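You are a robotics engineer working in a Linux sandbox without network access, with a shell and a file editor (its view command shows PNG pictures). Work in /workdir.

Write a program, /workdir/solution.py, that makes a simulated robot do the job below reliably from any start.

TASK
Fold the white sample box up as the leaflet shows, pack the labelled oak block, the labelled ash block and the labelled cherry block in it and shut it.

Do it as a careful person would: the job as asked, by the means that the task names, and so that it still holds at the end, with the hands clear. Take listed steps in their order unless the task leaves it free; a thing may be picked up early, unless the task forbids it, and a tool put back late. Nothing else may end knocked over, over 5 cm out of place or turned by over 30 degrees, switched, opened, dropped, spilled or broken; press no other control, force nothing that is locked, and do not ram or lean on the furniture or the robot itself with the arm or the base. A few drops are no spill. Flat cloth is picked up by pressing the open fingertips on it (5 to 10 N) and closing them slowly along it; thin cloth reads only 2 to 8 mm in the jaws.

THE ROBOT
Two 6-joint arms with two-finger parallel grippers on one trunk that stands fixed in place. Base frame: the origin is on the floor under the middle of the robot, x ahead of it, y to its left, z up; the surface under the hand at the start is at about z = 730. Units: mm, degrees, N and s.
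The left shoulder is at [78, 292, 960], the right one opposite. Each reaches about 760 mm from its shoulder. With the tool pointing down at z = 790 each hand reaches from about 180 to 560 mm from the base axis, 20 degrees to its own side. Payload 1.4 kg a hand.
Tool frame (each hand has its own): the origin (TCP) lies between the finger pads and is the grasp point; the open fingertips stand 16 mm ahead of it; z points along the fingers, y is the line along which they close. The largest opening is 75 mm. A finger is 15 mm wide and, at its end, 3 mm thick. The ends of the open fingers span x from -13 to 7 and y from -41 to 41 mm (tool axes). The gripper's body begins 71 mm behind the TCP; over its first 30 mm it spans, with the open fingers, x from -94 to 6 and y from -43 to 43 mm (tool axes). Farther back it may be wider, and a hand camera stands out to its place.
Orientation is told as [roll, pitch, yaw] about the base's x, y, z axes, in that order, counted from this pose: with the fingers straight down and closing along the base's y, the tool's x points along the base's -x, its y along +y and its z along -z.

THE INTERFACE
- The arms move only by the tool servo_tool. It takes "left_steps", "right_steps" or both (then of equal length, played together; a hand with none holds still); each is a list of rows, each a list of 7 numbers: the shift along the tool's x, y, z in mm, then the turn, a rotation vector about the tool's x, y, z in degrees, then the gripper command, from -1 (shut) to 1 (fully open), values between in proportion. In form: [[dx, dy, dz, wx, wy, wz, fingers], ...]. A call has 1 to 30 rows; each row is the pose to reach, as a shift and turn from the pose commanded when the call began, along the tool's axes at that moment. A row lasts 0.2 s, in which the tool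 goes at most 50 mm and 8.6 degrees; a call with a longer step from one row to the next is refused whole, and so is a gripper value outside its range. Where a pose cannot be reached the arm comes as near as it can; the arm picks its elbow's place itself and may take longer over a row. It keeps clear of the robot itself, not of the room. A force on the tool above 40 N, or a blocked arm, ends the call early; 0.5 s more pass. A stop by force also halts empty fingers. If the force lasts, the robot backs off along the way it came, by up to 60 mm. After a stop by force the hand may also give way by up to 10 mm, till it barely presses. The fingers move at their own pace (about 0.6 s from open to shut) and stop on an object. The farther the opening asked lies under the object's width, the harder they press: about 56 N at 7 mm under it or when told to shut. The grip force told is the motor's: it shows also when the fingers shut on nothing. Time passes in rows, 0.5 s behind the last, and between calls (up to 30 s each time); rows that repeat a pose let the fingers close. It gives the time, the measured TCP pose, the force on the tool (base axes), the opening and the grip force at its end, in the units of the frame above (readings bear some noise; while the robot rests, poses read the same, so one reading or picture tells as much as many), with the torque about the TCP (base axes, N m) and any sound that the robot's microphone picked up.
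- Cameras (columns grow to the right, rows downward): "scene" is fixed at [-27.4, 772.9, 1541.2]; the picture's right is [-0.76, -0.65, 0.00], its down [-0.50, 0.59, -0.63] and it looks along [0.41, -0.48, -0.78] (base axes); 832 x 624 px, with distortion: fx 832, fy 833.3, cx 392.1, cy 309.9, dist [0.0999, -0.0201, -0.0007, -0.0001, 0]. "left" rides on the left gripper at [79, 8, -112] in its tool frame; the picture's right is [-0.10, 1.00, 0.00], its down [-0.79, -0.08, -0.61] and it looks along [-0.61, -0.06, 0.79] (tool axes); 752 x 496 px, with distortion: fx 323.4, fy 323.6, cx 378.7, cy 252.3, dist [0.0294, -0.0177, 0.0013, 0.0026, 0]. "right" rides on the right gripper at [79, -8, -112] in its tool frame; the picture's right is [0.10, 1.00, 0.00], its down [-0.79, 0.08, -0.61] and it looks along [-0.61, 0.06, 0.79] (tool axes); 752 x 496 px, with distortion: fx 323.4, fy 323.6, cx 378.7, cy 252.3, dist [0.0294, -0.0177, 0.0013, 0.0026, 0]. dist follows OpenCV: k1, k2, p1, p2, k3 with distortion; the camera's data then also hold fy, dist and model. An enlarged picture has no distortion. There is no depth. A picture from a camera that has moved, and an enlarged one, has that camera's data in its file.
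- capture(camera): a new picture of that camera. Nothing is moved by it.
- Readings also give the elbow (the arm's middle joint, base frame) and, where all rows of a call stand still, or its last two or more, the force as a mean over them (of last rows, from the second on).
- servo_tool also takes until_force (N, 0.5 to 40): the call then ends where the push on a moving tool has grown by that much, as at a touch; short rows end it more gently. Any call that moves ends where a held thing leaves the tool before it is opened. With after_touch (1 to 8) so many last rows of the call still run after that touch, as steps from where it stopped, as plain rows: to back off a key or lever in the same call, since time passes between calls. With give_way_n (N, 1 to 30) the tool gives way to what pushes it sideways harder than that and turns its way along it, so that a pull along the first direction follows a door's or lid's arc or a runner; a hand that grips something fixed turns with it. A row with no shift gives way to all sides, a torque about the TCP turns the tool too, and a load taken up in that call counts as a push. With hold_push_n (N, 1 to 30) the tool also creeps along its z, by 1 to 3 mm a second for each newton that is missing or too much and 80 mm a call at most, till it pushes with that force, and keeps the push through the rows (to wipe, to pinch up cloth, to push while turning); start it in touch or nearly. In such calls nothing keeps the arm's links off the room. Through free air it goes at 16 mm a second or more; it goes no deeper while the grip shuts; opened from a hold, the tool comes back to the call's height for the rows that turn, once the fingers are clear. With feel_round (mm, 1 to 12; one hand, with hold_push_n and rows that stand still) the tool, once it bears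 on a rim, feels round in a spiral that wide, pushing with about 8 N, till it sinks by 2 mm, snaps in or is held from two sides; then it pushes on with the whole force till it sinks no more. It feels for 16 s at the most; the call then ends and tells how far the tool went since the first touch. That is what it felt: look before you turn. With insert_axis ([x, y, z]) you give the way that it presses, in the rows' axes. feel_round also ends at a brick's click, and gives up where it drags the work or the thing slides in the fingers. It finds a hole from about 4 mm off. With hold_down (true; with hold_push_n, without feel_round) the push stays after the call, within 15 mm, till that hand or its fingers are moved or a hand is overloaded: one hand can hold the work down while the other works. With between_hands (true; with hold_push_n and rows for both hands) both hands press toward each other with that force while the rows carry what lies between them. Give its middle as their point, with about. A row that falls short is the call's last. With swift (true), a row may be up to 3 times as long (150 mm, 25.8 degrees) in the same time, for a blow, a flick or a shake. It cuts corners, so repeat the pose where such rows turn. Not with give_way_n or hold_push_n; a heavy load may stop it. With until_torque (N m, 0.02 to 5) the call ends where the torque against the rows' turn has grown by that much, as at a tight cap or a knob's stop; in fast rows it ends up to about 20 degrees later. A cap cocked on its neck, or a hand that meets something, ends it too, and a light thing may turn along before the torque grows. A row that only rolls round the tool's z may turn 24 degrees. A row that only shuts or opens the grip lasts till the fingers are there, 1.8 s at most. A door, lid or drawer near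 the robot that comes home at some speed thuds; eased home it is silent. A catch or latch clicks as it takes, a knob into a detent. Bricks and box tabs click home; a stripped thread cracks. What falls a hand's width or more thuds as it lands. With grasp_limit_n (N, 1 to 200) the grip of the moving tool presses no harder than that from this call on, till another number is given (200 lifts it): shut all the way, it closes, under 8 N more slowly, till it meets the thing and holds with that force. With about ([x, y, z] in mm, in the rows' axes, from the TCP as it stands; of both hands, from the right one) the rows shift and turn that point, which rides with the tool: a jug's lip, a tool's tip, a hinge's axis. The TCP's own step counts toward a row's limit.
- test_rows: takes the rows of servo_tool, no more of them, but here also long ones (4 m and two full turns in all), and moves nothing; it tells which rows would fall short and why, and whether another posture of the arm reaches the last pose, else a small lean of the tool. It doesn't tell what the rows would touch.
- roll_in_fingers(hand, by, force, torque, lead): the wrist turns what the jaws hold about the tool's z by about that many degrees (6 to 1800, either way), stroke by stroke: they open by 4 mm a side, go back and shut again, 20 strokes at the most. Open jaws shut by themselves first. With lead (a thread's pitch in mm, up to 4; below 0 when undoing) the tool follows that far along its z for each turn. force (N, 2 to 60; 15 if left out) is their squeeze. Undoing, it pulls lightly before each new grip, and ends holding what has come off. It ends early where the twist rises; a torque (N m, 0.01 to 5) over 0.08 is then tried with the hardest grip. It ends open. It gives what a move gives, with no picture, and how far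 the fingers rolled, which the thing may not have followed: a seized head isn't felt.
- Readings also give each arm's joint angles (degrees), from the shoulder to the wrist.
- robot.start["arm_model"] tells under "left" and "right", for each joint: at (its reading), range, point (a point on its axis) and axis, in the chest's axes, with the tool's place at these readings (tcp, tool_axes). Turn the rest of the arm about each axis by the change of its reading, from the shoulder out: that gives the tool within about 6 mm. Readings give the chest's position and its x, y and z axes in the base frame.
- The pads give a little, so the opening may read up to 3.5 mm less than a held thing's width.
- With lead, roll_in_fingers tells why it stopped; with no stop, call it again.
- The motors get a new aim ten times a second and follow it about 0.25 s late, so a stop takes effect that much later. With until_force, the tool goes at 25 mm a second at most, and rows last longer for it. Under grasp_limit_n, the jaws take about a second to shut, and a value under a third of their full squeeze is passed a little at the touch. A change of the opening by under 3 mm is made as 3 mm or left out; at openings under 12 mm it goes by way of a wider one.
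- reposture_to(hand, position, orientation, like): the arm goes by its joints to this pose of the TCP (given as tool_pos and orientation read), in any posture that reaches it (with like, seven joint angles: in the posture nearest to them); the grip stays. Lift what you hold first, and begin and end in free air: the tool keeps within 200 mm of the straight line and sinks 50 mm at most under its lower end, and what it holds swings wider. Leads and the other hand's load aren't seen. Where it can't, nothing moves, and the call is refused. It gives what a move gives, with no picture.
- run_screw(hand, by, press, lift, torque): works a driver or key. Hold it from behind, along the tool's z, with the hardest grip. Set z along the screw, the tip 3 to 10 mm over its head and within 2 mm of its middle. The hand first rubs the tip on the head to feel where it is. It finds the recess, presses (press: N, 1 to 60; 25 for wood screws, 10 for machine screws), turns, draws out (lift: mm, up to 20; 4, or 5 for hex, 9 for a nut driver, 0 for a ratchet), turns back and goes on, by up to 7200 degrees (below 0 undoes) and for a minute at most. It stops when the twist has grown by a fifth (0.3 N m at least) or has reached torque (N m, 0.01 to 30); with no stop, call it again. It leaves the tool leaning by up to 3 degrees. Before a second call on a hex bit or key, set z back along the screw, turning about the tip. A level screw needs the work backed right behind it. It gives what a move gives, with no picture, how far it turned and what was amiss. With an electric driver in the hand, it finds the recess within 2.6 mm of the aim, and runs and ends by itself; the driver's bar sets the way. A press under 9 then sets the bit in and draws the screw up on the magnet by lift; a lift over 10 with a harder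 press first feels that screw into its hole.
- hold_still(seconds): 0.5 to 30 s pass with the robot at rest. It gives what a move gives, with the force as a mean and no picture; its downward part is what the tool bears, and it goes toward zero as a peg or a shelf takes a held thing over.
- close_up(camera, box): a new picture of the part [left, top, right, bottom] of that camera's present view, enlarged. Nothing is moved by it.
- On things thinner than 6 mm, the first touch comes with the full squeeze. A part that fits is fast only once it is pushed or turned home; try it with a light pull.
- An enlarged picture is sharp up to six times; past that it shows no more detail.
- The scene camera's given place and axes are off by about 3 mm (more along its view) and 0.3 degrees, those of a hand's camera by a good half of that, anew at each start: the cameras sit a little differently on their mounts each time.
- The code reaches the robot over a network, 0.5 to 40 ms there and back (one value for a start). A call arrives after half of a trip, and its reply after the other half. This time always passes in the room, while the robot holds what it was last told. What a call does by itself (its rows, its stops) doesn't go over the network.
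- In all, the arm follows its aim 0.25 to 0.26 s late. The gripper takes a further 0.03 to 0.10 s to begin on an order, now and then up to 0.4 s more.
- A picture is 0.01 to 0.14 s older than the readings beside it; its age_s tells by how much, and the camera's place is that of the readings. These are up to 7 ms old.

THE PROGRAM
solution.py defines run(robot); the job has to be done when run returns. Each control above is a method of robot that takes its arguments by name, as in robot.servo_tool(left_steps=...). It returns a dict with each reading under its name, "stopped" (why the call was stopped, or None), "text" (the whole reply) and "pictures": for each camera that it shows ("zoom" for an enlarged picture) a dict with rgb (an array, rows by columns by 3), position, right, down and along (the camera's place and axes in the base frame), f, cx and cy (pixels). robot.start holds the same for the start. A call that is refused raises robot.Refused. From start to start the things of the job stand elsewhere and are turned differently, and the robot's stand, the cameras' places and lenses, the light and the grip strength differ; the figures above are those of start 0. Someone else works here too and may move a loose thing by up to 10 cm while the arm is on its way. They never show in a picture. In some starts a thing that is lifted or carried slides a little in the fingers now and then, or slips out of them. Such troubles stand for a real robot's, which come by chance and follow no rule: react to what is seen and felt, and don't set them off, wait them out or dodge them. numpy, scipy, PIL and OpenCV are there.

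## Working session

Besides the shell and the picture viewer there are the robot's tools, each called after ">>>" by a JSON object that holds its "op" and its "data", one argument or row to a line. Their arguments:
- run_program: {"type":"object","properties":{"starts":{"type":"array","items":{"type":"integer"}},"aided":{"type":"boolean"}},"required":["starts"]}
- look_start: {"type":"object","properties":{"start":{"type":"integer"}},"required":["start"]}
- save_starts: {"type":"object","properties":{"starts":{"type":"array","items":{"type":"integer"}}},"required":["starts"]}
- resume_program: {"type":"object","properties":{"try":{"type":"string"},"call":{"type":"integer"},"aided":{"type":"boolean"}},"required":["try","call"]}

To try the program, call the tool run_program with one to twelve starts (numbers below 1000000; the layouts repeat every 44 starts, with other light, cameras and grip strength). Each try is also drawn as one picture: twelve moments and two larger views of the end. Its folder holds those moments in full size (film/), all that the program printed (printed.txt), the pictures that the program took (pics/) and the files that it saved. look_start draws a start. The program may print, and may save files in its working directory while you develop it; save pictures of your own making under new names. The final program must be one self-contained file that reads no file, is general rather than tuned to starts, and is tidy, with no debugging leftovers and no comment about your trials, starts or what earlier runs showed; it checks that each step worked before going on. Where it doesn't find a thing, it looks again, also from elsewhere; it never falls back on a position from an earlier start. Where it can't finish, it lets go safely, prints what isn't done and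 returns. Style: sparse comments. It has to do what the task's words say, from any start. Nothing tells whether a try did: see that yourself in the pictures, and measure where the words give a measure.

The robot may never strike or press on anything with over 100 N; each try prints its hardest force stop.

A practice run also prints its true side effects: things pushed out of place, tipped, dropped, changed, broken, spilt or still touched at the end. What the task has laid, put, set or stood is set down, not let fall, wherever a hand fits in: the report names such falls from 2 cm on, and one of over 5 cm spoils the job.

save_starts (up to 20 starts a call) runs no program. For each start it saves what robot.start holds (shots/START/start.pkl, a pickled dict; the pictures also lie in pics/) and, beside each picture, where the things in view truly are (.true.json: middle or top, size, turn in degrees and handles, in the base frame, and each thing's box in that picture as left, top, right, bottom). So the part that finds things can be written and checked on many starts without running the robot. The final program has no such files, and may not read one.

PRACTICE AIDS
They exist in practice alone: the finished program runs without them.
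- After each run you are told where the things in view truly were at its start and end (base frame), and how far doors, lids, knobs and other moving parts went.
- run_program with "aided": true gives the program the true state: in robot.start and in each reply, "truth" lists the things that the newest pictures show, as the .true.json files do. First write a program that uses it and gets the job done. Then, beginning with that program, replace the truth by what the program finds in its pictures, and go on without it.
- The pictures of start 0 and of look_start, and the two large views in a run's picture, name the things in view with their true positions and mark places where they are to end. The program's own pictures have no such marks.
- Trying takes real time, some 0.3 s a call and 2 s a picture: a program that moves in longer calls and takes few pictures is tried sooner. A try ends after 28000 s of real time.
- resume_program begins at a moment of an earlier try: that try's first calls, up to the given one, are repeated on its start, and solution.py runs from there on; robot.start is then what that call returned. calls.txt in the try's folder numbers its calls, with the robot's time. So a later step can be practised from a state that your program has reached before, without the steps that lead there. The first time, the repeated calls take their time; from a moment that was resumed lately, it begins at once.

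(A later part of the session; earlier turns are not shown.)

```bash
cd /workdir; cat src/see.py
```

```text
# ---------------------------------------------------------------- seeing

# Points on edges, the way along each (the face lies to its left), and what they belong to.
Edges = namedtuple('Edges', 'points along owner cut')


def edges_of(outline, owner=0, creases=(), spacing=7.0, hole=False):
    a = np.array(outline, float)
    b = np.roll(a, -1, 0)
    sense = np.sign(np.sum(a[:, 0] * b[:, 1] - a[:, 1] * b[:, 0])) * (-1 if hole else 1)
    rows = []
    for i, (p, q) in enumerate(zip(a, b)):
        count = int(np.linalg.norm(q - p) / spacing)
        rows += [((*(p + (q - p) * (k + 1) / (count + 1)), 0), (*(sense * unit(q - p)), 0), owner, i not in creases)
                 for k in range(count)]
    return rows


def gathered(rows):
    return Edges(*map(np.array, zip(*rows)))


def picked(table, index):
    return type(table)(*(column[index] for column in table))


def panel_map():
    plan = np.full((560, 320), -1, np.int16)
    for i, panel in enumerate(PANELS.values()):
        cv2.fillPoly(plan, [np.round((np.array(panel[3]) + (160, 200)) * 16).astype(np.int32)], i, shift=4)
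    return plan


BLOOM = 0.25  # pixels by which white spreads
NAMES = list(PANELS)
PANEL_MAP = panel_map()
BLANK_EDGES = gathered([row for i, panel in enumerate(PANELS.values()) for row in edges_of(panel[3], i, panel[4])]
                       + [row for slot in SLOTS for row in edges_of(slot, hole=True)])
CARRIES = np.array([[name in family(crease) for crease in CREASES] for name in NAMES])


def box_edges(box, angles, eye, names=NAMES):
    """The edges of these panels at which white card meets something else, as seen from the eye."""
    frames = box @ np.array(list(panel_frames(angles).values()))
    points, along, owner, cut = picked(BLANK_EDGES, np.isin(BLANK_EDGES.owner, [NAMES.index(name) for name in names]))
    R, p = frames[:, :3, :3], frames[:, :3, 3]
    eyes = np.einsum('ki,kij->kj', eye - p, R)
    facing = np.sign(eyes[owner, 2:] - CARD / 2)
    out = np.cross(along, UP)
    probes, points = points + 2.5 * out + UP * CARD / 2, points + UP * (1 + facing) * CARD / 2
    sight = eyes[owner] - points
    distance = np.linalg.norm(sight, axis=1)
    stripe = cut & ((sight * out).sum(1) > 0.22 * distance)
    points, along, probes = (np.einsum('nij,nj->ni', R[owner], x) for x in (points, along * facing, probes))
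    rays = (probes + p[owner] - eye) @ R
    with np.errstate(all='ignore'):
        share = (CARD / 2 - eyes[:, 2:]) / rays[..., 2]
        hits = np.nan_to_num(eyes[:, None, :2] + share[..., None] * rays[..., :2] + (160.5, 200.5)).clip(0, (319, 559)).astype(int)
    index = np.arange(len(NAMES))[:, None]
    met = (PANEL_MAP[hits[..., 1], hits[..., 0]] == index) & (index != owner) & (share > 0)
    hidden = (met & (share < 1 - 2 / distance)).any(0)
    return picked(Edges(points + p[owner], along, owner, cut), ~hidden & (stripe | ~met.any(0)))


class View:
    """A picture, with the distance from each pixel to the nearest white edge of each direction."""
    BINS = 12

    def __init__(self, cell, name, picture):
        self.cell, self.name, self.arm, self.slip = cell, name, cell.arms.get(name), np.zeros(6)
        self.f, self.centre = vec(picture['f'], picture.get('fy', picture['f'])), vec(picture['cx'], picture['cy'])
        self.rgb, self.mount = np.ascontiguousarray(picture['rgb']), camera_pose(picture)
        self.size = vec(*self.rgb.shape[1::-1])
        if picture.get('dist') is not None:
            K = np.r_[np.c_[np.diag(self.f), self.centre], [UP]]
            maps = cv2.initUndistortRectifyMap(K, np.array(picture['dist']), None, K, self.rgb.shape[1::-1], cv2.CV_32F)
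            self.rgb = cv2.remap(self.rgb, *maps, cv2.INTER_CUBIC, borderMode=cv2.BORDER_REPLICATE)
        if self.arm:
            self.q = self.arm.kin.inverse((self.mount @ inv(self.arm.mount))[None])[0][0]
            self.mount = self.arm.mount
        self.locate()
        logs = np.log(cv2.GaussianBlur(self.rgb.astype(np.float32), (0, 0), 0.8) + 15)
        self.white = logs[..., 2] - 0.72 * logs[..., 0]
        self.covered = self.cover()
        self.distances = self.chamfer()

    def locate(self):
        self.carrier, self.axes, self.pivots = self.arm.kin.chain(self.q + self.arm.offset) if self.arm else (np.eye(4), 0, 0)
        error = self.cell.mount_errors[self.name] + self.slip
        self.pose = self.carrier @ T(rv(error[3:]) @ self.mount[:3, :3], self.mount[:3, 3] + error[:3])
        self.eye = self.pose[:3, 3]

    def project(self, points):
        """Pixels and depths."""
        local = (points - self.eye) @ self.pose[:3, :3]
        return local[..., :2] / np.maximum(local[..., 2:], 1) * self.f + self.centre, local[..., 2]

    def cover(self):
        mask = np.zeros(self.white.shape, np.uint8)
        for arm in self.cell.arms.values():
            centres = balls(arm, arm.pose()[None], arm.read('opening'))[0]
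            for centre, radius, pixel, depth in zip(centres, RADII, *self.project(centres)):
                if depth > radius + 8 and np.abs(pixel).max() < 5000:
                    size = self.f[0] * (radius + 2 + 5 * (arm is not self.arm)) * np.linalg.norm(centre - self.eye) / depth ** 2
                    cv2.circle(mask, tuple(np.round(pixel).astype(int).tolist()), int(size), 1, -1)
        slab = np.stack(np.meshgrid(np.linspace(-150, 170, 17), np.linspace(-435, 435, 30), (810, 857)), -1).reshape(-1, 3)
        pixels, depth = self.project(slab)
        if (depth > 30).any():
            cv2.fillConvexPoly(mask, cv2.convexHull(pixels[depth > 30].astype(np.int32)), 1)
        mask[:3], mask[-3:], mask[:, :3], mask[:, -3:] = 1, 1, 1, 1
        return mask > 0

    def chamfer(self):
        dx, dy = (cv2.Sobel(self.white, cv2.CV_32F, *order) * 125 for order in ((1, 0), (0, 1)))
        edges = cv2.Canny(dx.astype(np.int16), dy.astype(np.int16), 26, 42, L2gradient=True) > 0
        rows, columns = np.nonzero(edges & ~self.covered)
        bins = np.arctan2(dy[rows, columns], dx[rows, columns]) / (2 * np.pi) * self.BINS
        maps = np.empty((self.BINS, *edges.shape), np.uint8)
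        for k in range(self.BINS):
            mine, blank = np.abs(wrap(bins - k, self.BINS)) < 0.85, np.ones(edges.shape, np.uint8)
            blank[rows[mine], columns[mine]] = 0
            maps[k] = np.minimum(4 * cv2.distanceTransform(blank, cv2.DIST_L2, 3), 255)
        return maps

    def spots(self, points, along):
        """For edge points: pixels, the way to the white side, pixels per mm, and how much each counts."""
        pixels, depth = self.project(points)
        step = self.project(points + along)[0] - pixels
        length = np.linalg.norm(step, axis=-1) + 1e-9
        x, y = np.moveaxis((pixels + 0.5).clip(0, self.size - 1).astype(int), -1, 0)
        seen = (depth > 25) & ~self.covered[y, x]
        return pixels, step[..., ::-1] * (1, -1) / length[..., None], self.f[0] / np.maximum(depth, 25), seen * np.minimum(length * 1.4, 1)

    def evidence(self, points, along, slack):
        """How well the picture bears each edge point out, give or take `slack` mm, and how much it counts."""
        pixels, inward, scale, weight = self.spots(points, along)
        x, y = np.moveaxis((pixels + 0.5).clip(0, self.size - 1).astype(int), -1, 0)
        k = np.round(np.arctan2(inward[..., 1], inward[..., 0]) / (2 * np.pi) * self.BINS).astype(int) % self.BINS
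        return np.exp(-0.5 * (self.distances[k, y, x] / 4 / np.minimum(0.7 + slack * scale, 24)) ** 2), weight

    def score(self, points, along, slack, chance=0.3):
        found, weight = self.evidence(points, along, slack)
        return ((found - chance) * weight).sum(-1)

    def misfits(self, edges, slack):
        """How far (mm) the picture's edge lies from each edge point, and how moving the point shortens that."""
        pixels, inward, scale, weight = self.spots(edges.points, edges.along)
        reach = np.minimum(1.5 + slack * scale, 40)[:, None]
        steps = np.linspace(-1, 1, int(np.median(reach)) * 4 + 9) * 1.5 * reach

        def whiteness(shift):
            where = pixels[:, None] + (steps + shift)[..., None] * inward[:, None]
            return map_coordinates(self.white, (where[..., 1], where[..., 0]), order=1, mode='nearest')
        rise = whiteness(0.75) - whiteness(-0.75)
        peak = (rise[:, 1:-1] >= rise[:, :-2]) & (rise[:, 1:-1] > rise[:, 2:]) & (rise[:, 1:-1] > 0.045)
        merit = peak * np.minimum(rise[:, 1:-1], 0.16) * np.exp(-0.5 * (steps[:, 1:-1] / reach * 1.5) ** 2)
        i, k = np.arange(len(rise)), merit.argmax(1) + 1
        before, top, after = rise[i, k - 1], rise[i, k], rise[i, k + 1]
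        shift = steps[i, k] + (steps[:, 1] - steps[:, 0]) * np.clip((after - before) / (2 * (2 * top - before - after) + 1e-9), -1, 1)
        pull = np.c_[inward, -(inward * (pixels - self.centre) / self.f).sum(1)] @ self.pose[:3, :3].T
        return (shift + BLOOM) / scale, pull, weight * peak.any(1), scale


def camera_pose(picture):
    return T(squared(np.array([picture['right'], picture['down'], picture['along']]).T), picture['position'])


def turning(points, pull, axes, pivots):
    """How much a degree about each axis moves each point along its pull."""
    return np.radians(np.cross(points, pull) @ axes.T + pull @ np.cross(pivots, axes).T)


def search(views, edges, frame, span, turn, step):
    """The best place for a rigid thing within a span and turn of the frame; edges tells its edges from an eye."""
    xs, ys = (np.arange(-(s // step), s // step + 1) * step for s in np.broadcast_to(span, 2))
    shifts = np.stack(np.meshgrid(xs, ys, [0.0]), -1).reshape(-1, 1, 3)
    yaws = np.linspace(-turn, turn, 2 * int(np.ceil(turn * 3.5 / step)) + 1)
    scores = np.zeros((len(yaws), len(shifts)))
    for view in views:
        points, along = edges(view.eye)[:2]
        some = slice(None, None, 1 + len(points) // 90)
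        for row, yaw in zip(scores, yaws):
            M = about(frame[:3, 3], UP * yaw)
            row += some.step * view.score(apply(M, points[some]) + shifts, along[some] @ M[:3, :3].T, 0.7 * step, 0.35)
    i, k = np.unravel_index(scores.argmax(), scores.shape)
    return T(p=shifts[k, 0]) @ about(frame[:3, 3], UP * yaws[i]) @ frame, scores[i, k]


SLIP = {'scene': np.repeat([0.3, 0.02], 3), 'left': np.repeat([0.8, 0.13], 3), 'right': np.repeat([0.8, 0.13], 3)}
MOUNT = {'scene': np.repeat([6.0, 0.4], 3), 'left': np.repeat([2.5, 0.2], 3), 'right': np.repeat([2.5, 0.2], 3)}


def refine(cell, views, slacks, leeway, calibrate=False, shift=30.0, names=NAMES):
    """Fits the box's place and creases to the views, with the arms' and cameras' errors if asked; gives the doubts left."""
    place, angles = vec(*cell.box[:2, 3], yaw_of(cell.box)), vec(*(cell.angles[name] for name in CREASES))
    unknowns = {'place': (place, place.copy(), shift * vec(1, 1, 0.3)),
                'angles': (angles, angles.copy(), vec(*(leeway.get(name, 0.01) for name in CREASES)))}
    for view in views:
        unknowns[view] = view.slip, 0.0, SLIP[view.name]
        if calibrate:
            unknowns[view.name] = cell.mount_errors[view.name], 0.0, MOUNT[view.name]
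            if view.arm:
                unknowns[view.arm] = view.arm.offset, 0.0, np.full(6, 1.5)
    ends = np.cumsum([len(values) for values, _, _ in unknowns.values()])
    column = {key: slice(end - len(unknowns[key][0]), end) for key, end in zip(unknowns, ends)}
    firmness = np.concatenate([spread for _, _, spread in unknowns.values()]) ** -2.0
    for slack in slacks:
        frames = panel_frames(cell.angles)
        hinges = [(cell.box @ frames[name], *PANELS[name][1:3]) for name in CREASES]
        axes = np.array([M[:3, :2] @ axis for M, _, axis in hinges])
        pivots = np.array([apply(M, (*point, CARD / 2)) for M, point, _ in hinges])
        rows, errors, weights, noises = [], [], [], []
        for view in views:
            edges = box_edges(cell.box, cell.angles, view.eye, names)
            error, pull, weight, scale = view.misfits(edges, slack)
            J, R = np.zeros((len(error), ends[-1])), view.carrier[:3, :3]
            J[:, column['place']] = np.c_[pull[:, :2], turning(edges.points, pull, UP[None], cell.box[None, :3, 3])]
            J[:, column['angles']] = turning(edges.points, pull, axes, pivots) * CARRIES[edges.owner]
            J[:, column[view]] = -np.c_[pull @ R, turning(edges.points, pull, R.T, view.eye[None])]
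            if calibrate:
                J[:, column[view.name]] = J[:, column[view]]
                if view.arm:
                    J[:, column[view.arm]] = -turning(edges.points, pull, view.axes, view.pivots)
            rows, errors, weights = rows + [J], errors + [error], weights + [weight]
            noises.append(0.4 / scale + np.where(edges.cut, 0.25, 1.5) + slack / 6)
        J, error, weight, noise = map(np.concatenate, (rows, errors, weights, noises))
        strain = np.concatenate([middle - values for values, middle, _ in unknowns.values()]) * firmness
        change = np.zeros(ends[-1])
        for wide in (4, 2, 1.5, 1, 1):
            weighted = J.T * (0.3 * weight / (noise ** 2 + ((error - J @ change) / wide) ** 2))
            information = weighted @ J + np.diag(firmness)
            change = np.linalg.solve(information, weighted @ error + strain)
        for key, (values, _, _) in unknowns.items():
            values += change[column[key]]
        cell.box = flat_pose(*place)
        cell.angles.update(zip(CREASES, angles))
        for view in views:
            view.locate()
    return dict(zip(['x', 'y', 'yaw'] + CREASES, np.sqrt(np.diag(np.linalg.inv(information)))))


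def support(cell, views, names=NAMES):
    """How many edge points of these panels the views bear out, and which share that is of those in sight."""
    found = total = 0.0
    for view in views:
        edges = box_edges(cell.box, cell.angles, view.eye, names)
        evidence, weight = view.evidence(edges.points, edges.along, np.where(edges.cut, 1.0, 2.5))
        found, total = found + evidence @ weight, total + weight.sum()
    return found, found / (total + 1e-6)


def register(cell, views, view):
    """Adds a view of the flat blank to those from which the arms' and cameras' errors are learnt."""
    view.locate()
    seen, score = search([view], lambda eye: box_edges(cell.box, cell.angles, eye), cell.box, 54, 10, 9)
    if score < 15:
        return
    back, R = cell.box @ inv(seen), view.carrier[:3, :3]
    view.slip[:] = np.r_[(apply(back, view.eye) - view.eye) @ R, turn_of(back[:3, :3]) @ R]
    view.locate()
    views.append(view)
    refine(cell, views, (9, 7, 5, 3, 2, 1.5), {}, True)
    if support(cell, [view])[1] < 0.6:
        views.pop().slip[:] = 0
        refine(cell, views, (7, 5, 3, 2, 1.5), {}, True)


def bent(name, angle):
    """The wall top is too narrow to be told from the inner wall, so the two share one bend."""
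    top = float(np.clip(0.8 * (angle - 8), 0, 87))
    return {'top': top, 'inner': angle - top} if name == 'inner' else {name: angle}


def bend_of(angles, name):
    return angles[name] + (angles['top'] if name == 'inner' else 0)


def scan(cell, views, angles, name, loose):
    """The angles of this crease, and of those beyond it, that the views bear out best."""
    def score(trial):
        return sum(view.score(*box_edges(cell.box, trial, view.eye, names)[:2], 2.0) for view in views)
    names = [other for other in NAMES if not any(other in family(crease) for crease in loose if crease in family(name)[1:])]
    now, options = bend_of(angles, name), [angles]
    if name in loose:
        low, high = (-90, 140) if 'ear' in name else (0, 190) if name == 'inner' else (-25, 140) if name == 'lid' else (0, 140)
        trials = np.arange(low, high, 1.5 if name == 'lid' else 3.0)
        options = [{**angles, **bent(name, angle)} for angle in trials]
        scores = np.r_[-np.inf, [score(option) for option in options] - 0.03 * np.abs(trials - now), -np.inf]
        peaks = np.flatnonzero((scores[1:-1] >= scores[:-2]) & (scores[1:-1] > scores[2:]) & (scores[1:-1] > scores.max() - 6))
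        options = [options[i] for i in sorted(peaks, key=lambda i: -scores[i + 1])[:3]]
        options += [{**angles, name: angle} for angle in (0.0, 20.0, 90.0) if name == 'back']
    for child in family(name)[1:]:
        if child != 'top' and PANELS[child][0] in (name, 'top'):
            options = [scan(cell, views, option, child, loose) for option in options]
    names = NAMES
    return max(options, key=score) if len(options) > 1 else options[0]


def locate(cell, views, names=NAMES):
    """Finds the box by these panels: near its last place or, if the views don't bear that out, farther off."""
    def edges(eye):
        return box_edges(cell.box, cell.angles, eye, names)
    last = cell.box
    near, score = cell.box, _ = search(views, edges, last, 20, 6, 4)
    refine(cell, views, (4, 2.5), {}, names=names)
    if support(cell, views, names)[1] < 0.72:
        far, rival = search(views, edges, search(views, edges, last, 130, 40, 10)[0], 12, 4, 4)
        cell.box = far if rival > score else near
        refine(cell, views, (4, 2.5), {}, names=names)


def track(cell, views, worked):
    """Finds the box and its creases again; those that were worked on may stand anyhow. Gives the doubts left."""
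    locate(cell, views, [name for name in NAMES if not any(name in family(crease) for crease in worked)])
    loose = set(worked)
    for _ in range(2):
        for name in ('side+', 'side-', 'front', 'back'):
            cell.angles = dict(scan(cell, views, cell.angles, name, loose))
        leeway = {name: 10.0 if name in loose | {'top'} else 3.0 for name in CREASES if name not in cell.locked}
        doubts = refine(cell, views, (3, 2, 1.5), leeway)
        amiss = {name for name in set(leeway) - {'top'} for found, share in [support(cell, views, [name])]
                 if share < 0.5 and found > 8 * share + 1e-3}
        if amiss <= loose:
            break
        loose |= amiss
    return doubts
```

```bash
cd /workdir; cat src/pack.py; cat src/dbg.py
```

```text
# ---------------------------------------------------------------- packing

PLACES = (53.0, -53.0, 0.0)
GRASP_HEIGHT = 4.5


def block_grasp(flip, lean, along=0.0):
    """The tool's pose in the block's axes: jaws across it, leaning along it."""
    return placed((along, 0, GRASP_HEIGHT - BLOCK[2] / 2), leaning(90 - 90 * flip, flip * lean), sole(flip * lean))


def place_of(u):
    return flat_pose(u, 2, 90, CARD + BLOCK[2] / 2)


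class Put(Work):
    """Stands for setting the blocks down in the box."""

    def __init__(self, cell, arm, flip, lean):
        super().__init__(cell, arm, flip, lean)
        self.grasp = block_grasp(flip, lean)

    def outline(self):
        return [lifted(Aim(place_of(u) @ self.grasp, opening=46.0), height) for u in PLACES[:2] for height in (40, 75)]


def ferry(start, end, count=7):
    """Level poses from above one place of a block to above another."""
    turn, heights = wrap(yaw_of(end) - yaw_of(start)), np.linspace(start[2, 3] + 60, end[2, 3] + 72, count)
    return [flat_pose(*(start[:2, 3] + (end[:2, 3] - start[:2, 3]) * share), yaw_of(start) + turn * share, max(height, TABLE + 84))
            for share, height in zip(np.linspace(0, 1, count), heights)]


def plan_ferry(cell, arm, block, goal):
    """The best way to take the block to the goal: its room, the block's poses on the way, and the grasp."""
    options, card, dice = [], cell.card(), np.random.default_rng(cell.failures.total())
    for start in (block.pose, block.pose @ flat_pose(0, 0, 180, 0)):
        way = np.array([start, *ferry(start, goal), goal])
        for flip, lean, along in product((1, -1), range(-48, 49, 12), (0, -25, 25)):
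            grasp = block_grasp(flip, lean, along)
            poses = way @ grasp
            margin = room(cell, arm, poses, 60.0, at_block=True).min()
            if margin > 0:
                margin = min(margin, 2 * apart(balls(arm, poses, 46.0), card).min() + 20)
            merit = 16 + capped(margin) - abs(lean) / 5 - abs(along) / 4 + dice.uniform(0, 5 * cell.failures.total())
            options.append((margin - 3 if margin < 3 else merit, way, grasp))
    return max(options, key=lambda option: option[0])


def sight_block(cell, arm, block):
    """Where the block lies as seen from the hand that hovers over it."""
    cell.wait()
    seen = blocks_in(cell, cell.look(arm.hand), block.pose[:3, 3], 90)
    label = apply(block.pose, (LABEL_PLACE, 0, 0))
    for other in seen:
        if np.linalg.norm(apply(other.pose, (LABEL_PLACE, 0, 0)) - label) < 22:
            turn = wrap(yaw_of(other.pose) - yaw_of(block.pose), 180)
            if abs(turn) < 8:
                return T(p=apply(other.pose, (LABEL_PLACE, 0, 0)) - label) @ about(label, UP * turn)
    raise Trouble('a block has moved')


class Hand(Work):
    """Handles a block; its aims are in base axes."""

    def frame(self):
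        return T(p=UP * self.arm.floor)

    def holding(self):
        return abs(self.arm.read('opening') - BLOCK[1]) < 5

    def set_down(self, aim):
        self.stand(aim, 4)
        self.arm.laden, loose = False, aim._replace(opening=self.arm.read('opening') + 8)
        self.go(aim)
        self.go(loose, hold=2)
        self.go(lifted(loose, 75), step=12)


def pack_block(cell, arm, block, way, grasp):
    hand, pick = Hand(cell, arm), Aim(way[0] @ grasp, opening=66.0)
    bring(cell, arm, lifted(pick, 60), *[Aim(pose @ grasp, opening=66.0) for pose in way])
    pick = moved(sight_block(cell, arm, block), pick)
    hand.go(lifted(pick, 22), ease=True)
    arm.settle()
    hand.touch(lifted(pick, -GRASP_HEIGHT), 6)
    hand.go(pick, step=3, hold=1)
    arm.grip(0.0, hold=2, grasp_limit_n=40)
    note('   held', arm.read('opening'), arm.read('grasp_force'))  #D
    if not hand.holding():
        raise Trouble('the block is not in the jaws')
    pick, arm.laden = pick._replace(opening=0.0), True
    *over, put = [Aim(pose @ grasp, opening=0.0) for pose in way[1:]]
    try:
        hand.go(lifted(pick, 20), *over, ease=True)
        arm.settle()
        peek(cell, arm.hand)  #D
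        if not hand.holding():
            raise Trouble('the block has slipped out')
        hand.set_down(put)
    except Trouble:
        if arm.laden and hand.holding():
            hand.go(Aim(raised(arm.pose(), 85)), over[0])
            hand.set_down(pick)
        raise


def plan_relay(cell, arm, block, goal):
    """The best way to a free place on the table, from where a new grasp takes the block to the goal."""
    options, card = [(-99.0, None, None)], cell.card(above=-9)
    for y, x in product(range(-40, -350, -60), (400, 340, 460)):
        place = flat_pose(x, y, yaw_of(goal), TABLE + BLOCK[2] / 2)
        corners = apply(place, [(u, v, 0) for u in (-55, 0, 55) for v in (-45, 45)])
        margins = [outside(apply(inv(frame), corners), low, high).min() for frame, low, high in cell.obstacles.values()]
        if min(*margins, cdist(corners, card).min() - 30, corners[:, 0].min() - cell.table_edge) > 20:
            score, way, grasp = plan_ferry(cell, arm, block, place)
            if score > 0 and options[-1][0] < 30:
                options.append((min(score, plan_ferry(cell, arm, block._replace(pose=place), goal)[0]), way, grasp))
    return max(options, key=lambda option: option[0])


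def handier(cell, arm, block, others, goal):
    """The shift on the board after which the block is easiest to take to the goal."""
    board, ways = cell.obstacles['board'][0], []
    for u, v in product((-42, 0, 42), (-72, -36, 0, 36, 72)):
        way = board[:3, :3] @ (u, v, 0)
        there = block._replace(pose=T(p=way) @ block.pose)
        free = all(abs(apply(inv(other.pose), there.pose[:3, 3])[1]) > 66 for other in others)
        if (u or v) and free and np.all(np.abs(apply(inv(board), there.pose[:3, 3])[:2]) < BOARD[:2] / 2 - 20):
            ways.append((plan_ferry(cell, arm, there, goal)[0] - np.hypot(u, v) / 12, way))
    if not ways:
        raise Trouble('a block is out of reach')
    return max(ways, key=lambda option: option[0])[1]


def drag_block(cell, arm, block, way):
    """Draws a block that lies too far to be grasped nearer, under two fingertips."""
    here, options = block.pose[:3, 3], []
    for heading, lean, opening in product(range(-180, 180, 10), range(0, 66, 8), (50.0, 16.0)):
        aim = Aim(placed(here + UP * BLOCK[2] / 2, leaning(heading, lean), sole(lean)), NONE, sole(lean), opening)
        if abs(aim.pose[:3, 1] @ block.pose[:3, 1]) * opening < 24:
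            poses = np.array([T(p=shift) @ aim.pose for shift in (35 * UP, NONE, way, way + 35 * UP)])
            options.append((capped(room(cell, arm, poses, opening, at_block=True).min()) - lean / 6 + opening / 10, aim))
    aim = max(options, key=lambda option: option[0])[1]
    bring(cell, arm, lifted(aim, 35))
    hand, aim = Hand(cell, arm), moved(sight_block(cell, arm, block), aim)
    hand.touch(aim, 5)
    end = moved(T(p=way), aim)
    hand.go(pressing(end, 5, 2.5 * unit(way)), step=10, hold=1)
    hand.step_off(end, 35)


def take_stock(cell):
    """The blocks in the box and those elsewhere; looks farther afield till all are found."""
    box, board = cell.box[:3, 3], cell.obstacles['board'][0][:3, 3]
    left, right = cell.arms.values()
    blocks, earlier = [], []
    for arm, spot, radius in [(right, box, 90), (right, board, 130), (left, box, 90), (right, (box + board) / 2, 130),
                              (right, board, 200), (right, box, 90), (left, apply(cell.box, (0, 150, 0)), 200)]:
        other = cell.other(arm)
        if apart(bulk(other), spot + np.outer((50, 150, 250), UP)) < 110:
            park(cell, other)
        blocks = distinct(blocks + scout(cell, arm, spot + 20 * UP, earlier[2:], radius))
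        earlier.append(arm.q)
        if len(blocks) >= len(BLOCKS):
            break
    inside = [np.abs(apply(inv(cell.box), block.pose[:3, 3])[:2]).max() < 75 for block in blocks]
    return [b for b, x in zip(blocks, inside) if x], [b for b, x in zip(blocks, inside) if not x]


def free_place(cell, packed):
    """Where across the box the next block goes: in the middle of the widest gap, or at its outer end."""
    spans = sorted((u.min(), u.max()) for block in packed
                   for u in [apply(inv(cell.box) @ block.pose, [(x, y, 0) for x in (-55, 55) for y in (-21, 21)])[:, 0]])
    ends = [-85.0, *np.ravel(spans), 85.0]
    low, high = max(zip(ends[::2], ends[1::2]), key=lambda pair: pair[1] - pair[0])
    return PLACES[0] if high == 85 and low < 24 else PLACES[1] if low == -85 and high > -24 else (low + high) / 2, high - low


def pack(cell):
    arm = cell.arms['right']
    packing = Job(cell, [Put(cell, arm, flip, lean) for flip in (1, -1) for lean in (12, 24)])
    cell.failures.clear()
    arrange(cell, Both(packing, Shutting(cell)), 4.0)
    for _ in range(16):
        checkpoint(cell)  #D
        packed, loose = take_stock(cell)
        if len(packed) >= len(BLOCKS):
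            return
        if not loose:
            continue
        u, width = free_place(cell, packed)
        if width < BLOCK[1] + 8:
            block = max(packed, key=lambda block: abs(wrap(yaw_of(inv(cell.box) @ block.pose) - 90, 180))
                        + np.abs(apply(inv(cell.box), block.pose[:3, 3])[0] - PLACES).min())
            loose, (u, width) = [block], free_place(cell, [other for other in packed if other is not block])
        loose.sort(key=lambda block: list(BLOCKS).index(block.name))
        goal = cell.box @ place_of(u)
        plans = [(block, *plan_ferry(cell, arm, block, goal)) for block in loose]
        block, score, way, grasp = max(plans, key=lambda plan: min(plan[1], 18))
        note('pack', len(packed), len(loose), block.name, round(score), 'u %.0f' % u, grasp[:3, 2], grasp[:3, 3])  #D
        if score < 0:
            score, way, grasp = plan_relay(cell, arm, block, goal)
            note('  relay', round(score), score > 0 and way[-1][:3, 3])  #D
        if score >= 0:
            cell.failures[block.name] += not attempt(cell, lambda: pack_block(cell, arm, block, way, grasp))
        else:
            shift = handier(cell, arm, block, [other for other in loose if other is not block], goal)
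            note('  shift', shift)  #D
            attempt(cell, lambda: drag_block(cell, arm, block, shift))
    raise Trouble('%d of the blocks are in the box' % len(packed))

# ---------------------------------------------------------------- dev harness
import pickle, os, time, traceback, resource
np.set_printoptions(suppress=True,linewidth=170,precision=1)
TN={'front wall':'front','wall top':'top','inner wall':'inner','back wall':'back','lid':'lid','lid flap':'tuck'}
for w,t in(('left','-'),('right','+')): TN.update({w+' side':'side'+t,w+' front ear':'front ear'+t,w+' back ear':'back ear'+t,w+' lid wing':'wing'+t})
short=lambda n:n.replace('front ear','fe').replace('back ear','be')
class Spy:
    def __init__(s,robot):
        s.r=robot; s.start=robot.start; s.Refused=robot.Refused; s.log=[]; s.n=0; s.pic=0; s.ang={}; s.said={}; s.box=None; s.pic0=0; s.blocks={}; s.t=0; s.aided='truth' in robot.start; s.ck={}; s.step=0; s.watch=None
    def __getattr__(s,name):
        def call(**kw):
            r=getattr(s.r,name)(**kw); s.n+=1; s.t=r.get('time',s.t); s.pic+=bool(r.get('pictures'))
            if r.get('pictures'):
                for t in r.get('truth') or []:
                    n=t['name'].replace('white sample box ','')
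                    if n in TN: s.ang[TN[n]]=t['now']
                    if n=='white sample box': s.box=t
                    if 'block' in n: s.blocks[n[9:-6]]=t
            d={k:v for k,v in r.items() if k not in('pictures','text')}; d['kind']=name+' '+kw.get('camera',''); d['n']=s.n; d['pic']=s.pic
            d['arms']={h:{k:np.copy(v) for k,v in vars(a).items() if k in('offset','bias','opening','sent','q','side','torque','force')} for h,a in s.cell.arms.items()}
            d['box']=s.cell.box.copy(); d['angles']=dict(s.cell.angles); d['mount']={k:v.copy() for k,v in s.cell.mount_errors.items()}; s.log.append(d)
            if r.get('stopped') or r.get('heard'): note('  !!',(r.get('stopped') or '')[:75],r.get('heard') or '')
            m=re.search(r'.{0,60}(would meet|short by).{0,110}',r.get('text') or '')
            if m: note('  !!',m[0])
            return r
        return call
SPY=None; LOG=open('log.txt','w'); T0=time.time()
def note(*a): print(SPY.n if SPY else 0,*a,file=LOG,flush=True)
def changes():
    new={n:round(v) for n,v in SPY.ang.items() if abs(v-SPY.said.get(n,0))>1.6}; SPY.said.update(new); b=SPY.box
    bb=b and (*map(round,b['centre'][:2]),round(b['yaw']),b['tilt']); old=SPY.said.get(0,(0,0,0,0)); ch=bb and np.abs(np.subtract(bb,old)).max()>1
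    if ch: SPY.said[0]=bb
    return ' '.join(f'{short(n)}={v}' for n,v in new.items())+(' box%s'%(bb,) if ch else '')
def peek(c,cam='scene'):
    c.zoom() if cam=='scene' else c.robot.capture(camera=cam); note('   peek p%d'%SPY.pic,changes())
def told(w,tag,pic=False):
    if pic and SPY.aided: w.cell.zoom() if pic=='scene' else w.cell.robot.capture(camera=w.arm.hand)
    note('  ',tag,'g',w.arm.read('opening'),w.arm.read('grasp_force'),*([np.round(w.tip(),1),np.round(w.tip(-1),1)] if hasattr(w,'tip') else []),('p%d '%SPY.pic+changes()) if pic and SPY.aided else '')
def boxerr(c):
    b=SPY.box
    return np.r_[c.box[:2,3]-b['centre'][:2],yaw_of(c.box)-b['yaw']] if b else np.r_[c.box[:2,3],yaw_of(c.box)]
def report(c,views,worked,doubts):
    f,sh=support(c,views); tb=lambda n:bend_of(SPY.ang,n) if n in SPY.ang and (n!='inner' or 'top' in SPY.ang) else None
    bad=' '.join(f'{short(n)}:{bend_of(c.angles,n):.0f}/{tb(n):.0f}' for n in CREASES if n!='top' and tb(n) is not None and abs(bend_of(c.angles,n)-tb(n))>5)
    note(f'check p{SPY.pic} t{SPY.t:.0f} sup {f:.0f} {sh:.2f} err',boxerr(c),' '.join(f'{short(n)}~{bend_of(c.angles,n):.1f}+-{doubts[n]:.1f}' for n in worked),'|',changes(),'BAD '+bad if bad else '')
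def glanced(c,views,last):
    D=inv(last)@c.box; note('  glance p%d'%SPY.pic,np.r_[D[:2,3],yaw_of(D)],'sup %.0f %.2f'%support(c,views[:1]))
def calibrated(c,views,frame,score):
    note('calibrated',[v.name[0] for v in views].count('l'),[v.name[0] for v in views].count('r'),'err',boxerr(c),'leaflet',frame[:2,3],round(score),'slip',np.round(np.std([v.slip for v in views if v.arm],0),2).tolist(),'min share %.2f'%min(support(c,[v])[1] for v in views))
    for h,a in c.arms.items(): note('  ',h,a.offset,c.mount_errors[h])
def spotted(c,view,blocks):
    def e(b):
        t=min(SPY.blocks.items(),key=lambda t:np.linalg.norm(b.pose[:2,3]-t[1]['centre'][:2]),default=None)
        return (t[0],b.pose[:3,3]-t[1]['centre'],round(wrap(yaw_of(b.pose)-t[1]['yaw']))) if t else (b.pose[:3,3],round(yaw_of(b.pose)))
    note('  blocks p%d'%SPY.pic,*[x for b in blocks for x in (b.name,*e(b),'m%.0f'%b.misfit,';')])
def tell(c,ch):
    w=ch.work; note('DO',type(w).__name__,getattr(w,'name',''),w.arm.hand,[float(x) for x in w.key[2:]],'score',round(ch.score),*[x for h in ch.holds for x in ('hold',apply(h.pose,h.at)[:2],h.pose[:3,2],h.force[2].round())],'at',np.r_[c.box[:2,3],yaw_of(c.box)].round())
def checkpoint(c):
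    SPY.ck[SPY.n]=pickle.dumps(dict(cell={k:v for k,v in vars(c).items() if k not in('robot','arms','failures','chosen')},arms={h:{k:v for k,v in vars(a).items() if k not in('cell','kin','brace')} for h,a in c.arms.items()},step=SPY.step,pic=SPY.pic))
    note('-- ck')
    if LIMIT and SPY.n>LIMIT: raise KeyError('limit')
def stage(c,steps):
    SPY.step=len(STEPS)-STEPS.index(steps[0]); note('==',steps[0][0],'t%.0f'%SPY.t,'cpu%.0f wall%.0f'%(time.process_time(),time.time()-T0)); checkpoint(c)
def begin(robot,steps):
    global SPY
    SPY=Spy(robot)
    if RESUME:
        old=pickle.load(open(f'/workdir/runs/{RESUME[0]}/ck.pkl','rb')); SPY.start=old['start']; SPY.n=RESUME[1]; SPY.ck={k:v for k,v in old['ck'].items() if k<=SPY.n}; st=pickle.loads(old['ck'][SPY.n])
    c=SPY.cell=Cell(SPY)
    if RESUME:
        vars(c).update(st['cell']); steps=steps[RESUME[2] if len(RESUME)>2 else -st['step']:]
        for h,a in c.arms.items(): vars(a).update(st['arms'][h])
    if STOP: steps=steps[:len(steps)-(len(STEPS)-STOP)]
    return c,steps
def finish(c):
    peek(c); note('END t%.0f cpu%.0f wall%.0f mem%d'%(SPY.t,time.process_time(),time.time()-T0,resource.getrusage(0).ru_maxrss/1000))
_run=run
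def run(robot):
    try: _run(robot)
    except Exception: note(traceback.format_exc()); print(traceback.format_exc()[-600:])
    finally:
        pickle.dump(SPY.log,open('log.pkl','wb')); pickle.dump(dict(start=SPY.start,ck=SPY.ck),open('ck.pkl','wb'))
RESUME=None; STOP=0; LIMIT=0
```

```bash
cd /workdir; cat src/core.py
```

```text
"""Folds the sample box, packs the three blocks in it and shuts it."""
import re
from collections import Counter, namedtuple
from contextlib import suppress
from itertools import product

import cv2
import numpy as np
from scipy.ndimage import map_coordinates
from scipy.spatial.distance import cdist
from scipy.spatial.transform import Rotation

TABLE = 730.0
UP = np.array([0.0, 0.0, 1.0])
NONE = np.zeros(3)


class Trouble(Exception):
    """A step that could not be done."""


class NoWay(Trouble):
    """No clear way was found."""


# ---------------------------------------------------------------- geometry

def vec(*values):
    return np.array(values, float)


def unit(v):
    return np.asarray(v, float) / np.linalg.norm(v)


def rv(degrees):
    return cv2.Rodrigues(np.radians(np.asarray(degrees, float)))[0]


def turn_of(R):
    w = vec(R[2, 1] - R[1, 2], R[0, 2] - R[2, 0], R[1, 0] - R[0, 1]) / 2
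    sine, cosine = np.linalg.norm(w), (np.trace(R) - 1) / 2
    if cosine < -0.99:
        return np.degrees(cv2.Rodrigues(np.ascontiguousarray(R))[0].ravel())
    return np.degrees(w * (np.arctan2(sine, cosine) / sine if sine > 1e-9 else 1.0))


def T(R=np.eye(3), p=NONE):
    M = np.eye(4)
    M[:3, :3] = R
    M[:3, 3] = p
    return M


def inv(M):
    return T(M[:3, :3].T, -M[:3, :3].T @ M[:3, 3])


def apply(M, points):
    return np.asarray(points, float) @ M[:3, :3].T + M[:3, 3]


def about(point, degrees):
    R = rv(degrees)
    return T(R, point - R @ point)


def squared(R):
    U, _, V = np.linalg.svd(R)
    return U @ V


def blend(A, B, share):
    R = A[:3, :3] @ rv(turn_of(A[:3, :3].T @ B[:3, :3]) * share)
    return T(R, A[:3, 3] + (B[:3, 3] - A[:3, 3]) * share)


def gap(A, B):
    return np.linalg.norm(B[:3, 3] - A[:3, 3]), np.linalg.norm(turn_of(A[:3, :3].T @ B[:3, :3]))


def flat_pose(x, y, yaw, z=TABLE):
    return T(rv([0, 0, yaw]), [x, y, z])


def yaw_of(M):
    return np.degrees(np.arctan2(M[1, 0], M[0, 0]))


def wrap(angle, period=360.0):
    return (angle + period / 2) % period - period / 2


def cos(degrees):
    return np.cos(np.radians(degrees))


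def sin(degrees):
    return np.sin(np.radians(degrees))


# ---------------------------------------------------------------- the arms

DOWN = np.diag([-1.0, 1.0, -1.0])
TIP = vec(1.5, 0, 16)
JOINTS = [0, 1, 3, 4, 5, 6]
STIFFNESS = np.radians([80, 80, 80, 10, 10, 10])  # N m per degree
FRICTION = vec(0.25, 1.0, 0.6, 0.5, 0.48, 0.42)  # degrees of lag
SAG = vec(0, 0, -0.3, 0, 0, 0)
GIVE = 0.16  # mm per N that the readings don't show

# A pose of the tool, the force it is to exert at the tool point `at`, and its opening.
Aim = namedtuple('Aim', 'pose force at opening', defaults=(NONE, TIP, None))


def stacked(aims):
    return Aim(*(np.array(column, float) for column in zip(*aims)))


def moved(frame, aim):
    return aim._replace(pose=frame @ aim.pose, force=aim.force @ frame[:3, :3].T)


def lifted(aim, height):
    return aim._replace(pose=T(p=UP * height) @ aim.pose, force=NONE)


def pressing(aim, press, sideways=NONE):
    return aim._replace(pose=T(p=-UP * GIVE * press) @ aim.pose, force=sideways - press * UP)


def placed(point, R, at=TIP):
    return T(R, np.asarray(point, float) - R @ at)


def leaning(heading, lean):
    """Fingers level with each other, pointing down and by `lean` toward the heading."""
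    return rv([0, 0, heading]) @ rv([0, -lean, 0]) @ DOWN


def sole(lean):
    return vec(1.5 + 5.5 * np.clip(lean / 5, -1, 1), 0, 16)


class Kinematics:
    def __init__(self, model, chest):
        self.axes = np.array([unit(a) for a in np.array(model['axis'])[JOINTS]])
        self.points = p = np.array(model['point'])[JOINTS] + chest
        self.zero = np.array(model['at'])[JOINTS]
        self.limits = np.array(model['range'], float)[JOINTS]
        self.tool = T(squared(np.array(model['tool_axes']).T), np.array(model['tcp']) + chest)
        wrist = p[5] + self.axes[5] * ((p[4] - p[5]) @ self.axes[5])
        self.wrist = apply(inv(self.tool), wrist)
        self.lengths = np.linalg.norm([p[2] - p[1], p[3] - p[2], wrist - p[3]], axis=1)
        self.neck = np.linalg.norm((p[1] - p[0])[:2])
        shapes = self.shape(self.pose(self.zero + np.eye(7, 6, -1)))[0]
        self.signs = np.sign(np.diag(shapes[1:] - shapes[0]))
        self.origin = self.zero - self.signs * shapes[0]

    def chain(self, q):
        """The tool's pose, and each joint's axis and a point on it; q may hold many postures."""
        M, axes, points = np.broadcast_to(np.eye(4), q.shape[:-1] + (4, 4)), [], []
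        for axis, point, angle in zip(self.axes, self.points, (q - self.zero).T):
            axes.append(M[..., :3, :3] @ axis)
            points.append(M[..., :3, :3] @ point + M[..., :3, 3])
            K = np.zeros((4, 4))
            K[:3] = np.c_[np.cross(np.eye(3), axis), np.cross(point, axis)]
            M = M @ (np.eye(4) + np.multiply.outer(sin(angle), K) + np.multiply.outer(1 - cos(angle), K @ K))
        return M @ self.tool, np.stack(axes, -2), np.stack(points, -2)

    def pose(self, q):
        return self.chain(q)[0]

    def torques(self, q, force, at):
        M, axes, points = self.chain(q)
        point = (M[..., :3, :3] @ at[..., None])[..., 0] + M[..., :3, 3]
        return (np.cross(axes, point[..., None, :] - points) * force[..., None, :]).sum(-1) / 1000

    def shape(self, poses):
        """For many poses at once: the links' angles, the reach left, and shoulder, elbow and wrist points."""
        upper, fore, hand = self.lengths
        x, z = poses[:, :3, 0], poses[:, :3, 2]
        wrist = poses[:, :3, :3] @ self.wrist + poses[:, :3, 3]
        heading = np.arctan2(*(wrist - self.points[0])[:, 1::-1].T)
        out = np.c_[np.cos(heading), np.sin(heading), 0 * heading]

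        def ray(rise):
            return out * np.cos(rise)[:, None] + UP * np.sin(rise)[:, None]
        shoulder = vec(*self.points[0][:2], self.points[1][2]) + self.neck * out
        pitch = np.arctan2((z * out).sum(1), -z[:, 2]) - np.pi / 2
        knuckle = wrist - hand * ray(pitch)
        d = knuckle - shoulder
        span = np.linalg.norm(d, axis=1)
        rise = np.arctan2(d[:, 2], (d * out).sum(1)) + np.arccos(
            np.clip((upper ** 2 + span ** 2 - fore ** 2) / (2 * upper * span), -1, 1))
        bend = np.arccos(np.clip((span ** 2 - upper ** 2 - fore ** 2) / (2 * upper * fore), -1, 1))
        across = ray(pitch + np.pi / 2)
        sway = np.arcsin(np.clip((z * np.cross(UP, out)).sum(1), -1, 1))
        roll = np.arctan2((np.cross(x, across) * z).sum(1), -(x * across).sum(1))
        angles = np.degrees(np.c_[heading, rise, bend, rise - bend - pitch, sway, roll])
        return angles, upper + fore - span, (shoulder, shoulder + upper * ray(rise), knuckle, wrist, across)

    def inverse(self, poses):
        """Joint angles for each pose, and the degrees left to the nearest limit."""
        angles, reach, _ = self.shape(poses)
        q = self.origin + self.signs * angles
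        slack = np.minimum(q - self.limits[:, 0], self.limits[:, 1] - q).min(1)
        return q, np.minimum(slack, reach / 2 - 1)


class Arm:
    """Plans in true coordinates and makes up for joint offsets, friction and softness."""

    def __init__(self, cell, hand):
        start = cell.robot.start
        self.cell, self.hand = cell, hand
        self.kin = Kinematics(start['arm_model'][hand], vec(0, 0, round(start['chest position'][2])))
        self.offset, self.bias, self.lag = np.zeros(6), SAG, FRICTION.copy()
        self.opening, self.adrift, self.laden = self.read('opening'), False, False
        self.rest, self.brace, self.floor = vec(-15, -5, 95, 70, 90, 0), None, 0.0
        self.mount = inv(self.kin.pose(self.joints())) @ camera_pose(start['pictures'][hand])
        self.restart()

    def read(self, name):
        return self.cell.reply[f'{self.hand}_{name}']

    def joints(self):
        return np.array(self.read('joint angles'))[JOINTS]

    def read_pose(self):
        roll, pitch, yaw = self.read('orientation')
        return T(rv([0, 0, yaw]) @ rv([0, pitch, 0]) @ rv([roll, 0, 0]) @ DOWN, self.read('tool_pos'))

    def restart(self):
        self.sent, self.q = self.read_pose(), self.joints()
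        self.side, self.torque, self.force = np.zeros(6), np.zeros(6), NONE

    def pose(self):
        return self.kin.pose(self.joints() + self.offset)

    def goal(self):
        return self.kin.pose(self.q + self.offset)

    def command(self, q, torque):
        self.side = np.clip(self.side + (q - self.q) / 0.05, -1, 1)
        self.q, self.torque = q, torque
        row = {self: (self.kin.pose(q + self.bias + self.lag * self.side + torque / STIFFNESS), self.opening)}
        if self.brace:
            arm, hold = self.brace
            row.update(arm.command(arm.q, arm.kin.torques(arm.q, hold.force - self.force * (0.5, 0.5, 0), hold.at)))
        return row

    def solve(self, pose):
        (q,), (slack,) = self.kin.inverse(pose[None])
        if slack < -4:
            raise Trouble('a pose is out of the %s arm\'s reach' % self.hand)
        return q - self.offset

    def row(self, aim):
        q, self.force = self.solve(aim.pose), aim.force
        return self.command(q, self.kin.torques(q, aim.force, aim.at))

    def move(self, *aims, step=30.0, turn=6.0, hold=0, ease=False, **options):
        """Goes through the aims in straight lines."""
        rows = []
        for aim in aims:
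            self.solve(aim.pose)
        for aim in aims:
            A, B, torque, force = self.goal() @ T(p=aim.at), aim.pose @ T(p=aim.at), self.torque, self.force
            change = np.abs(self.kin.torques(self.q, aim.force, aim.at) - torque).max()
            count = int(np.ceil(max(*np.divide(gap(A, B), (step, turn)), change / 0.7, 1.0) - 0.01))
            self.opening = self.opening if aim.opening is None else aim.opening
            shares = np.arange(1, count + 1) / count
            if ease and aim is aims[-1]:
                shares = np.r_[shares[:-1], 1 - vec(0.45, 0.15, 0.03, 0) / count]
            for share in shares:
                q = self.kin.inverse((blend(A, B, share) @ T(p=-aim.at))[None])[0][0] - self.offset
                self.force = force + share * (aim.force - force)
                rows.append(self.command(q, torque + share * (self.kin.torques(q, aim.force, aim.at) - torque)))
        self.send(rows + rows[-1:] * hold, **options)

    def follow(self, aims, limit=8.0, gain=0.7, **options):
        """Goes from aim to aim against a load, adding what force it takes to stay on the way."""
        extra = NONE
        for aim in aims:
            self.move(aim._replace(force=aim.force + extra), **options)
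            SPY.watch and told(SPY.watch, 'step %s' % (aim.force + extra).round(1), True)  #D
            levers = self.kin.torques(self.q, np.eye(3), aim.at)
            give = levers / STIFFNESS @ levers.T * np.radians(1000) + GIVE * np.eye(3)
            extra = extra + gain * np.linalg.solve(give, apply(aim.pose, aim.at) - apply(self.pose(), aim.at))
            extra = extra * min(1, limit / np.linalg.norm(extra))

    def swing(self, *stops, pace=7.0):
        rows = []
        for q in stops:
            start = self.q
            count = int(np.ceil(max(np.abs((q - start) / [0.8, 0.8, 1, 1, 1, 1.2]).max() / pace, 1)))
            rows += [self.command(start + (q - start) * (i + 1) / count, np.zeros(6)) for i in range(count)]
        self.send(rows, grasp_limit_n=200)

    def grip(self, opening, hold=0, **options):
        self.opening = opening
        self.send([self.command(self.q, self.torque)] * (1 + hold), **options)

    def settle(self, within=1.5):
        """In free air, corrects what the readings say is left of the way."""
        for _ in range(2):
            shift, turn = gap(self.pose() @ T(p=TIP), self.goal() @ T(p=TIP))
            if shift < within and turn < 0.4 * within:
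                return
            error = np.clip(self.q - self.joints(), -1.2, 1.2)
            before = self.bias + self.lag * self.side
            self.side = np.where(np.abs(error) > 0.25, np.sign(error), self.side)
            self.bias = np.clip(self.bias + 0.5 * error, -1.2, 1.2)
            after = self.bias + self.lag * self.side
            self.send([{self: (self.kin.pose(self.q + before + (after - before) * share), self.opening)}
                       for share in (0.55, 0.8, 0.93, 1.0)])

    def send(self, rows, **options):
        """Each row tells the pose to command and the opening, for this arm and for one that braces it."""
        arms, again, stride = list(rows[0]), 0, 49.0
        while rows:
            steps, last = [], {arm: arm.sent for arm in arms}
            for row in rows:
                count = int(max(max(np.divide(gap(last[arm], row[arm][0]), (stride, 8.4))) for arm in arms)) + 1
                steps += [{arm: (blend(last[arm], row[arm][0], (i + 1) / count), row[arm][1]) for arm in arms}
                          for i in range(count)]
                last = {arm: row[arm][0] for arm in arms}
            tables, rows = {}, steps[30:]
            for arm in arms:
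                back, table = inv(arm.sent), tables.setdefault(arm.hand + '_steps', [])
                for arm.sent, opening in (step[arm] for step in steps[:30]):
                    D = back @ arm.sent
                    table.append([float(x) for x in (*D[:3, 3], *turn_of(D[:3, :3]), np.clip(opening / 37.5 - 1, -1, 1))])
            reply = self.cell.order('servo_tool', **tables, **options)
            short = [float(mm) + 4 * float(degrees)
                     for mm, degrees in re.findall(r'short by ([\d.]+) mm and ([\d.]+) degrees', reply['text'])]
            for arm in arms:
                arm.adrift |= bool(short)
            if reply['stopped']:
                for arm in self.cell.arms.values():
                    arm.sent, arm.adrift = arm.read_pose(), True
            # A pad that merely comes off the card stops the call too; the push is then built up again gently.
            parted = re.search(r'row (\d+).*left the tool', reply['stopped'] or '')
            if parted and not self.laden and again < 4:
                rows, again, stride = steps[max(int(parted.group(1)) - 2, 0):], again + 1, 10.0
            elif reply['stopped'] or max(short, default=0) > 12 or 'would meet' in reply['text']:
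                for arm in arms:
                    arm.restart()
                raise Trouble('the %s arm was stopped' % self.hand)

    def anchor(self):
        """In free air after a stop: commands a known pose, from which the rows count again."""
        R = self.sent[:3, :3] @ DOWN
        angles = np.degrees([np.arctan2(R[2, 1], R[2, 2]), -np.arcsin(R[2, 0]), np.arctan2(R[1, 0], R[0, 0])])
        with suppress(self.cell.robot.Refused):
            self.cell.order('reposture_to', hand=self.hand, position=self.sent[:3, 3].tolist(), orientation=angles.tolist(),
                            like=list(self.read('joint angles')))
            self.adrift, self.bias = False, SAG
```

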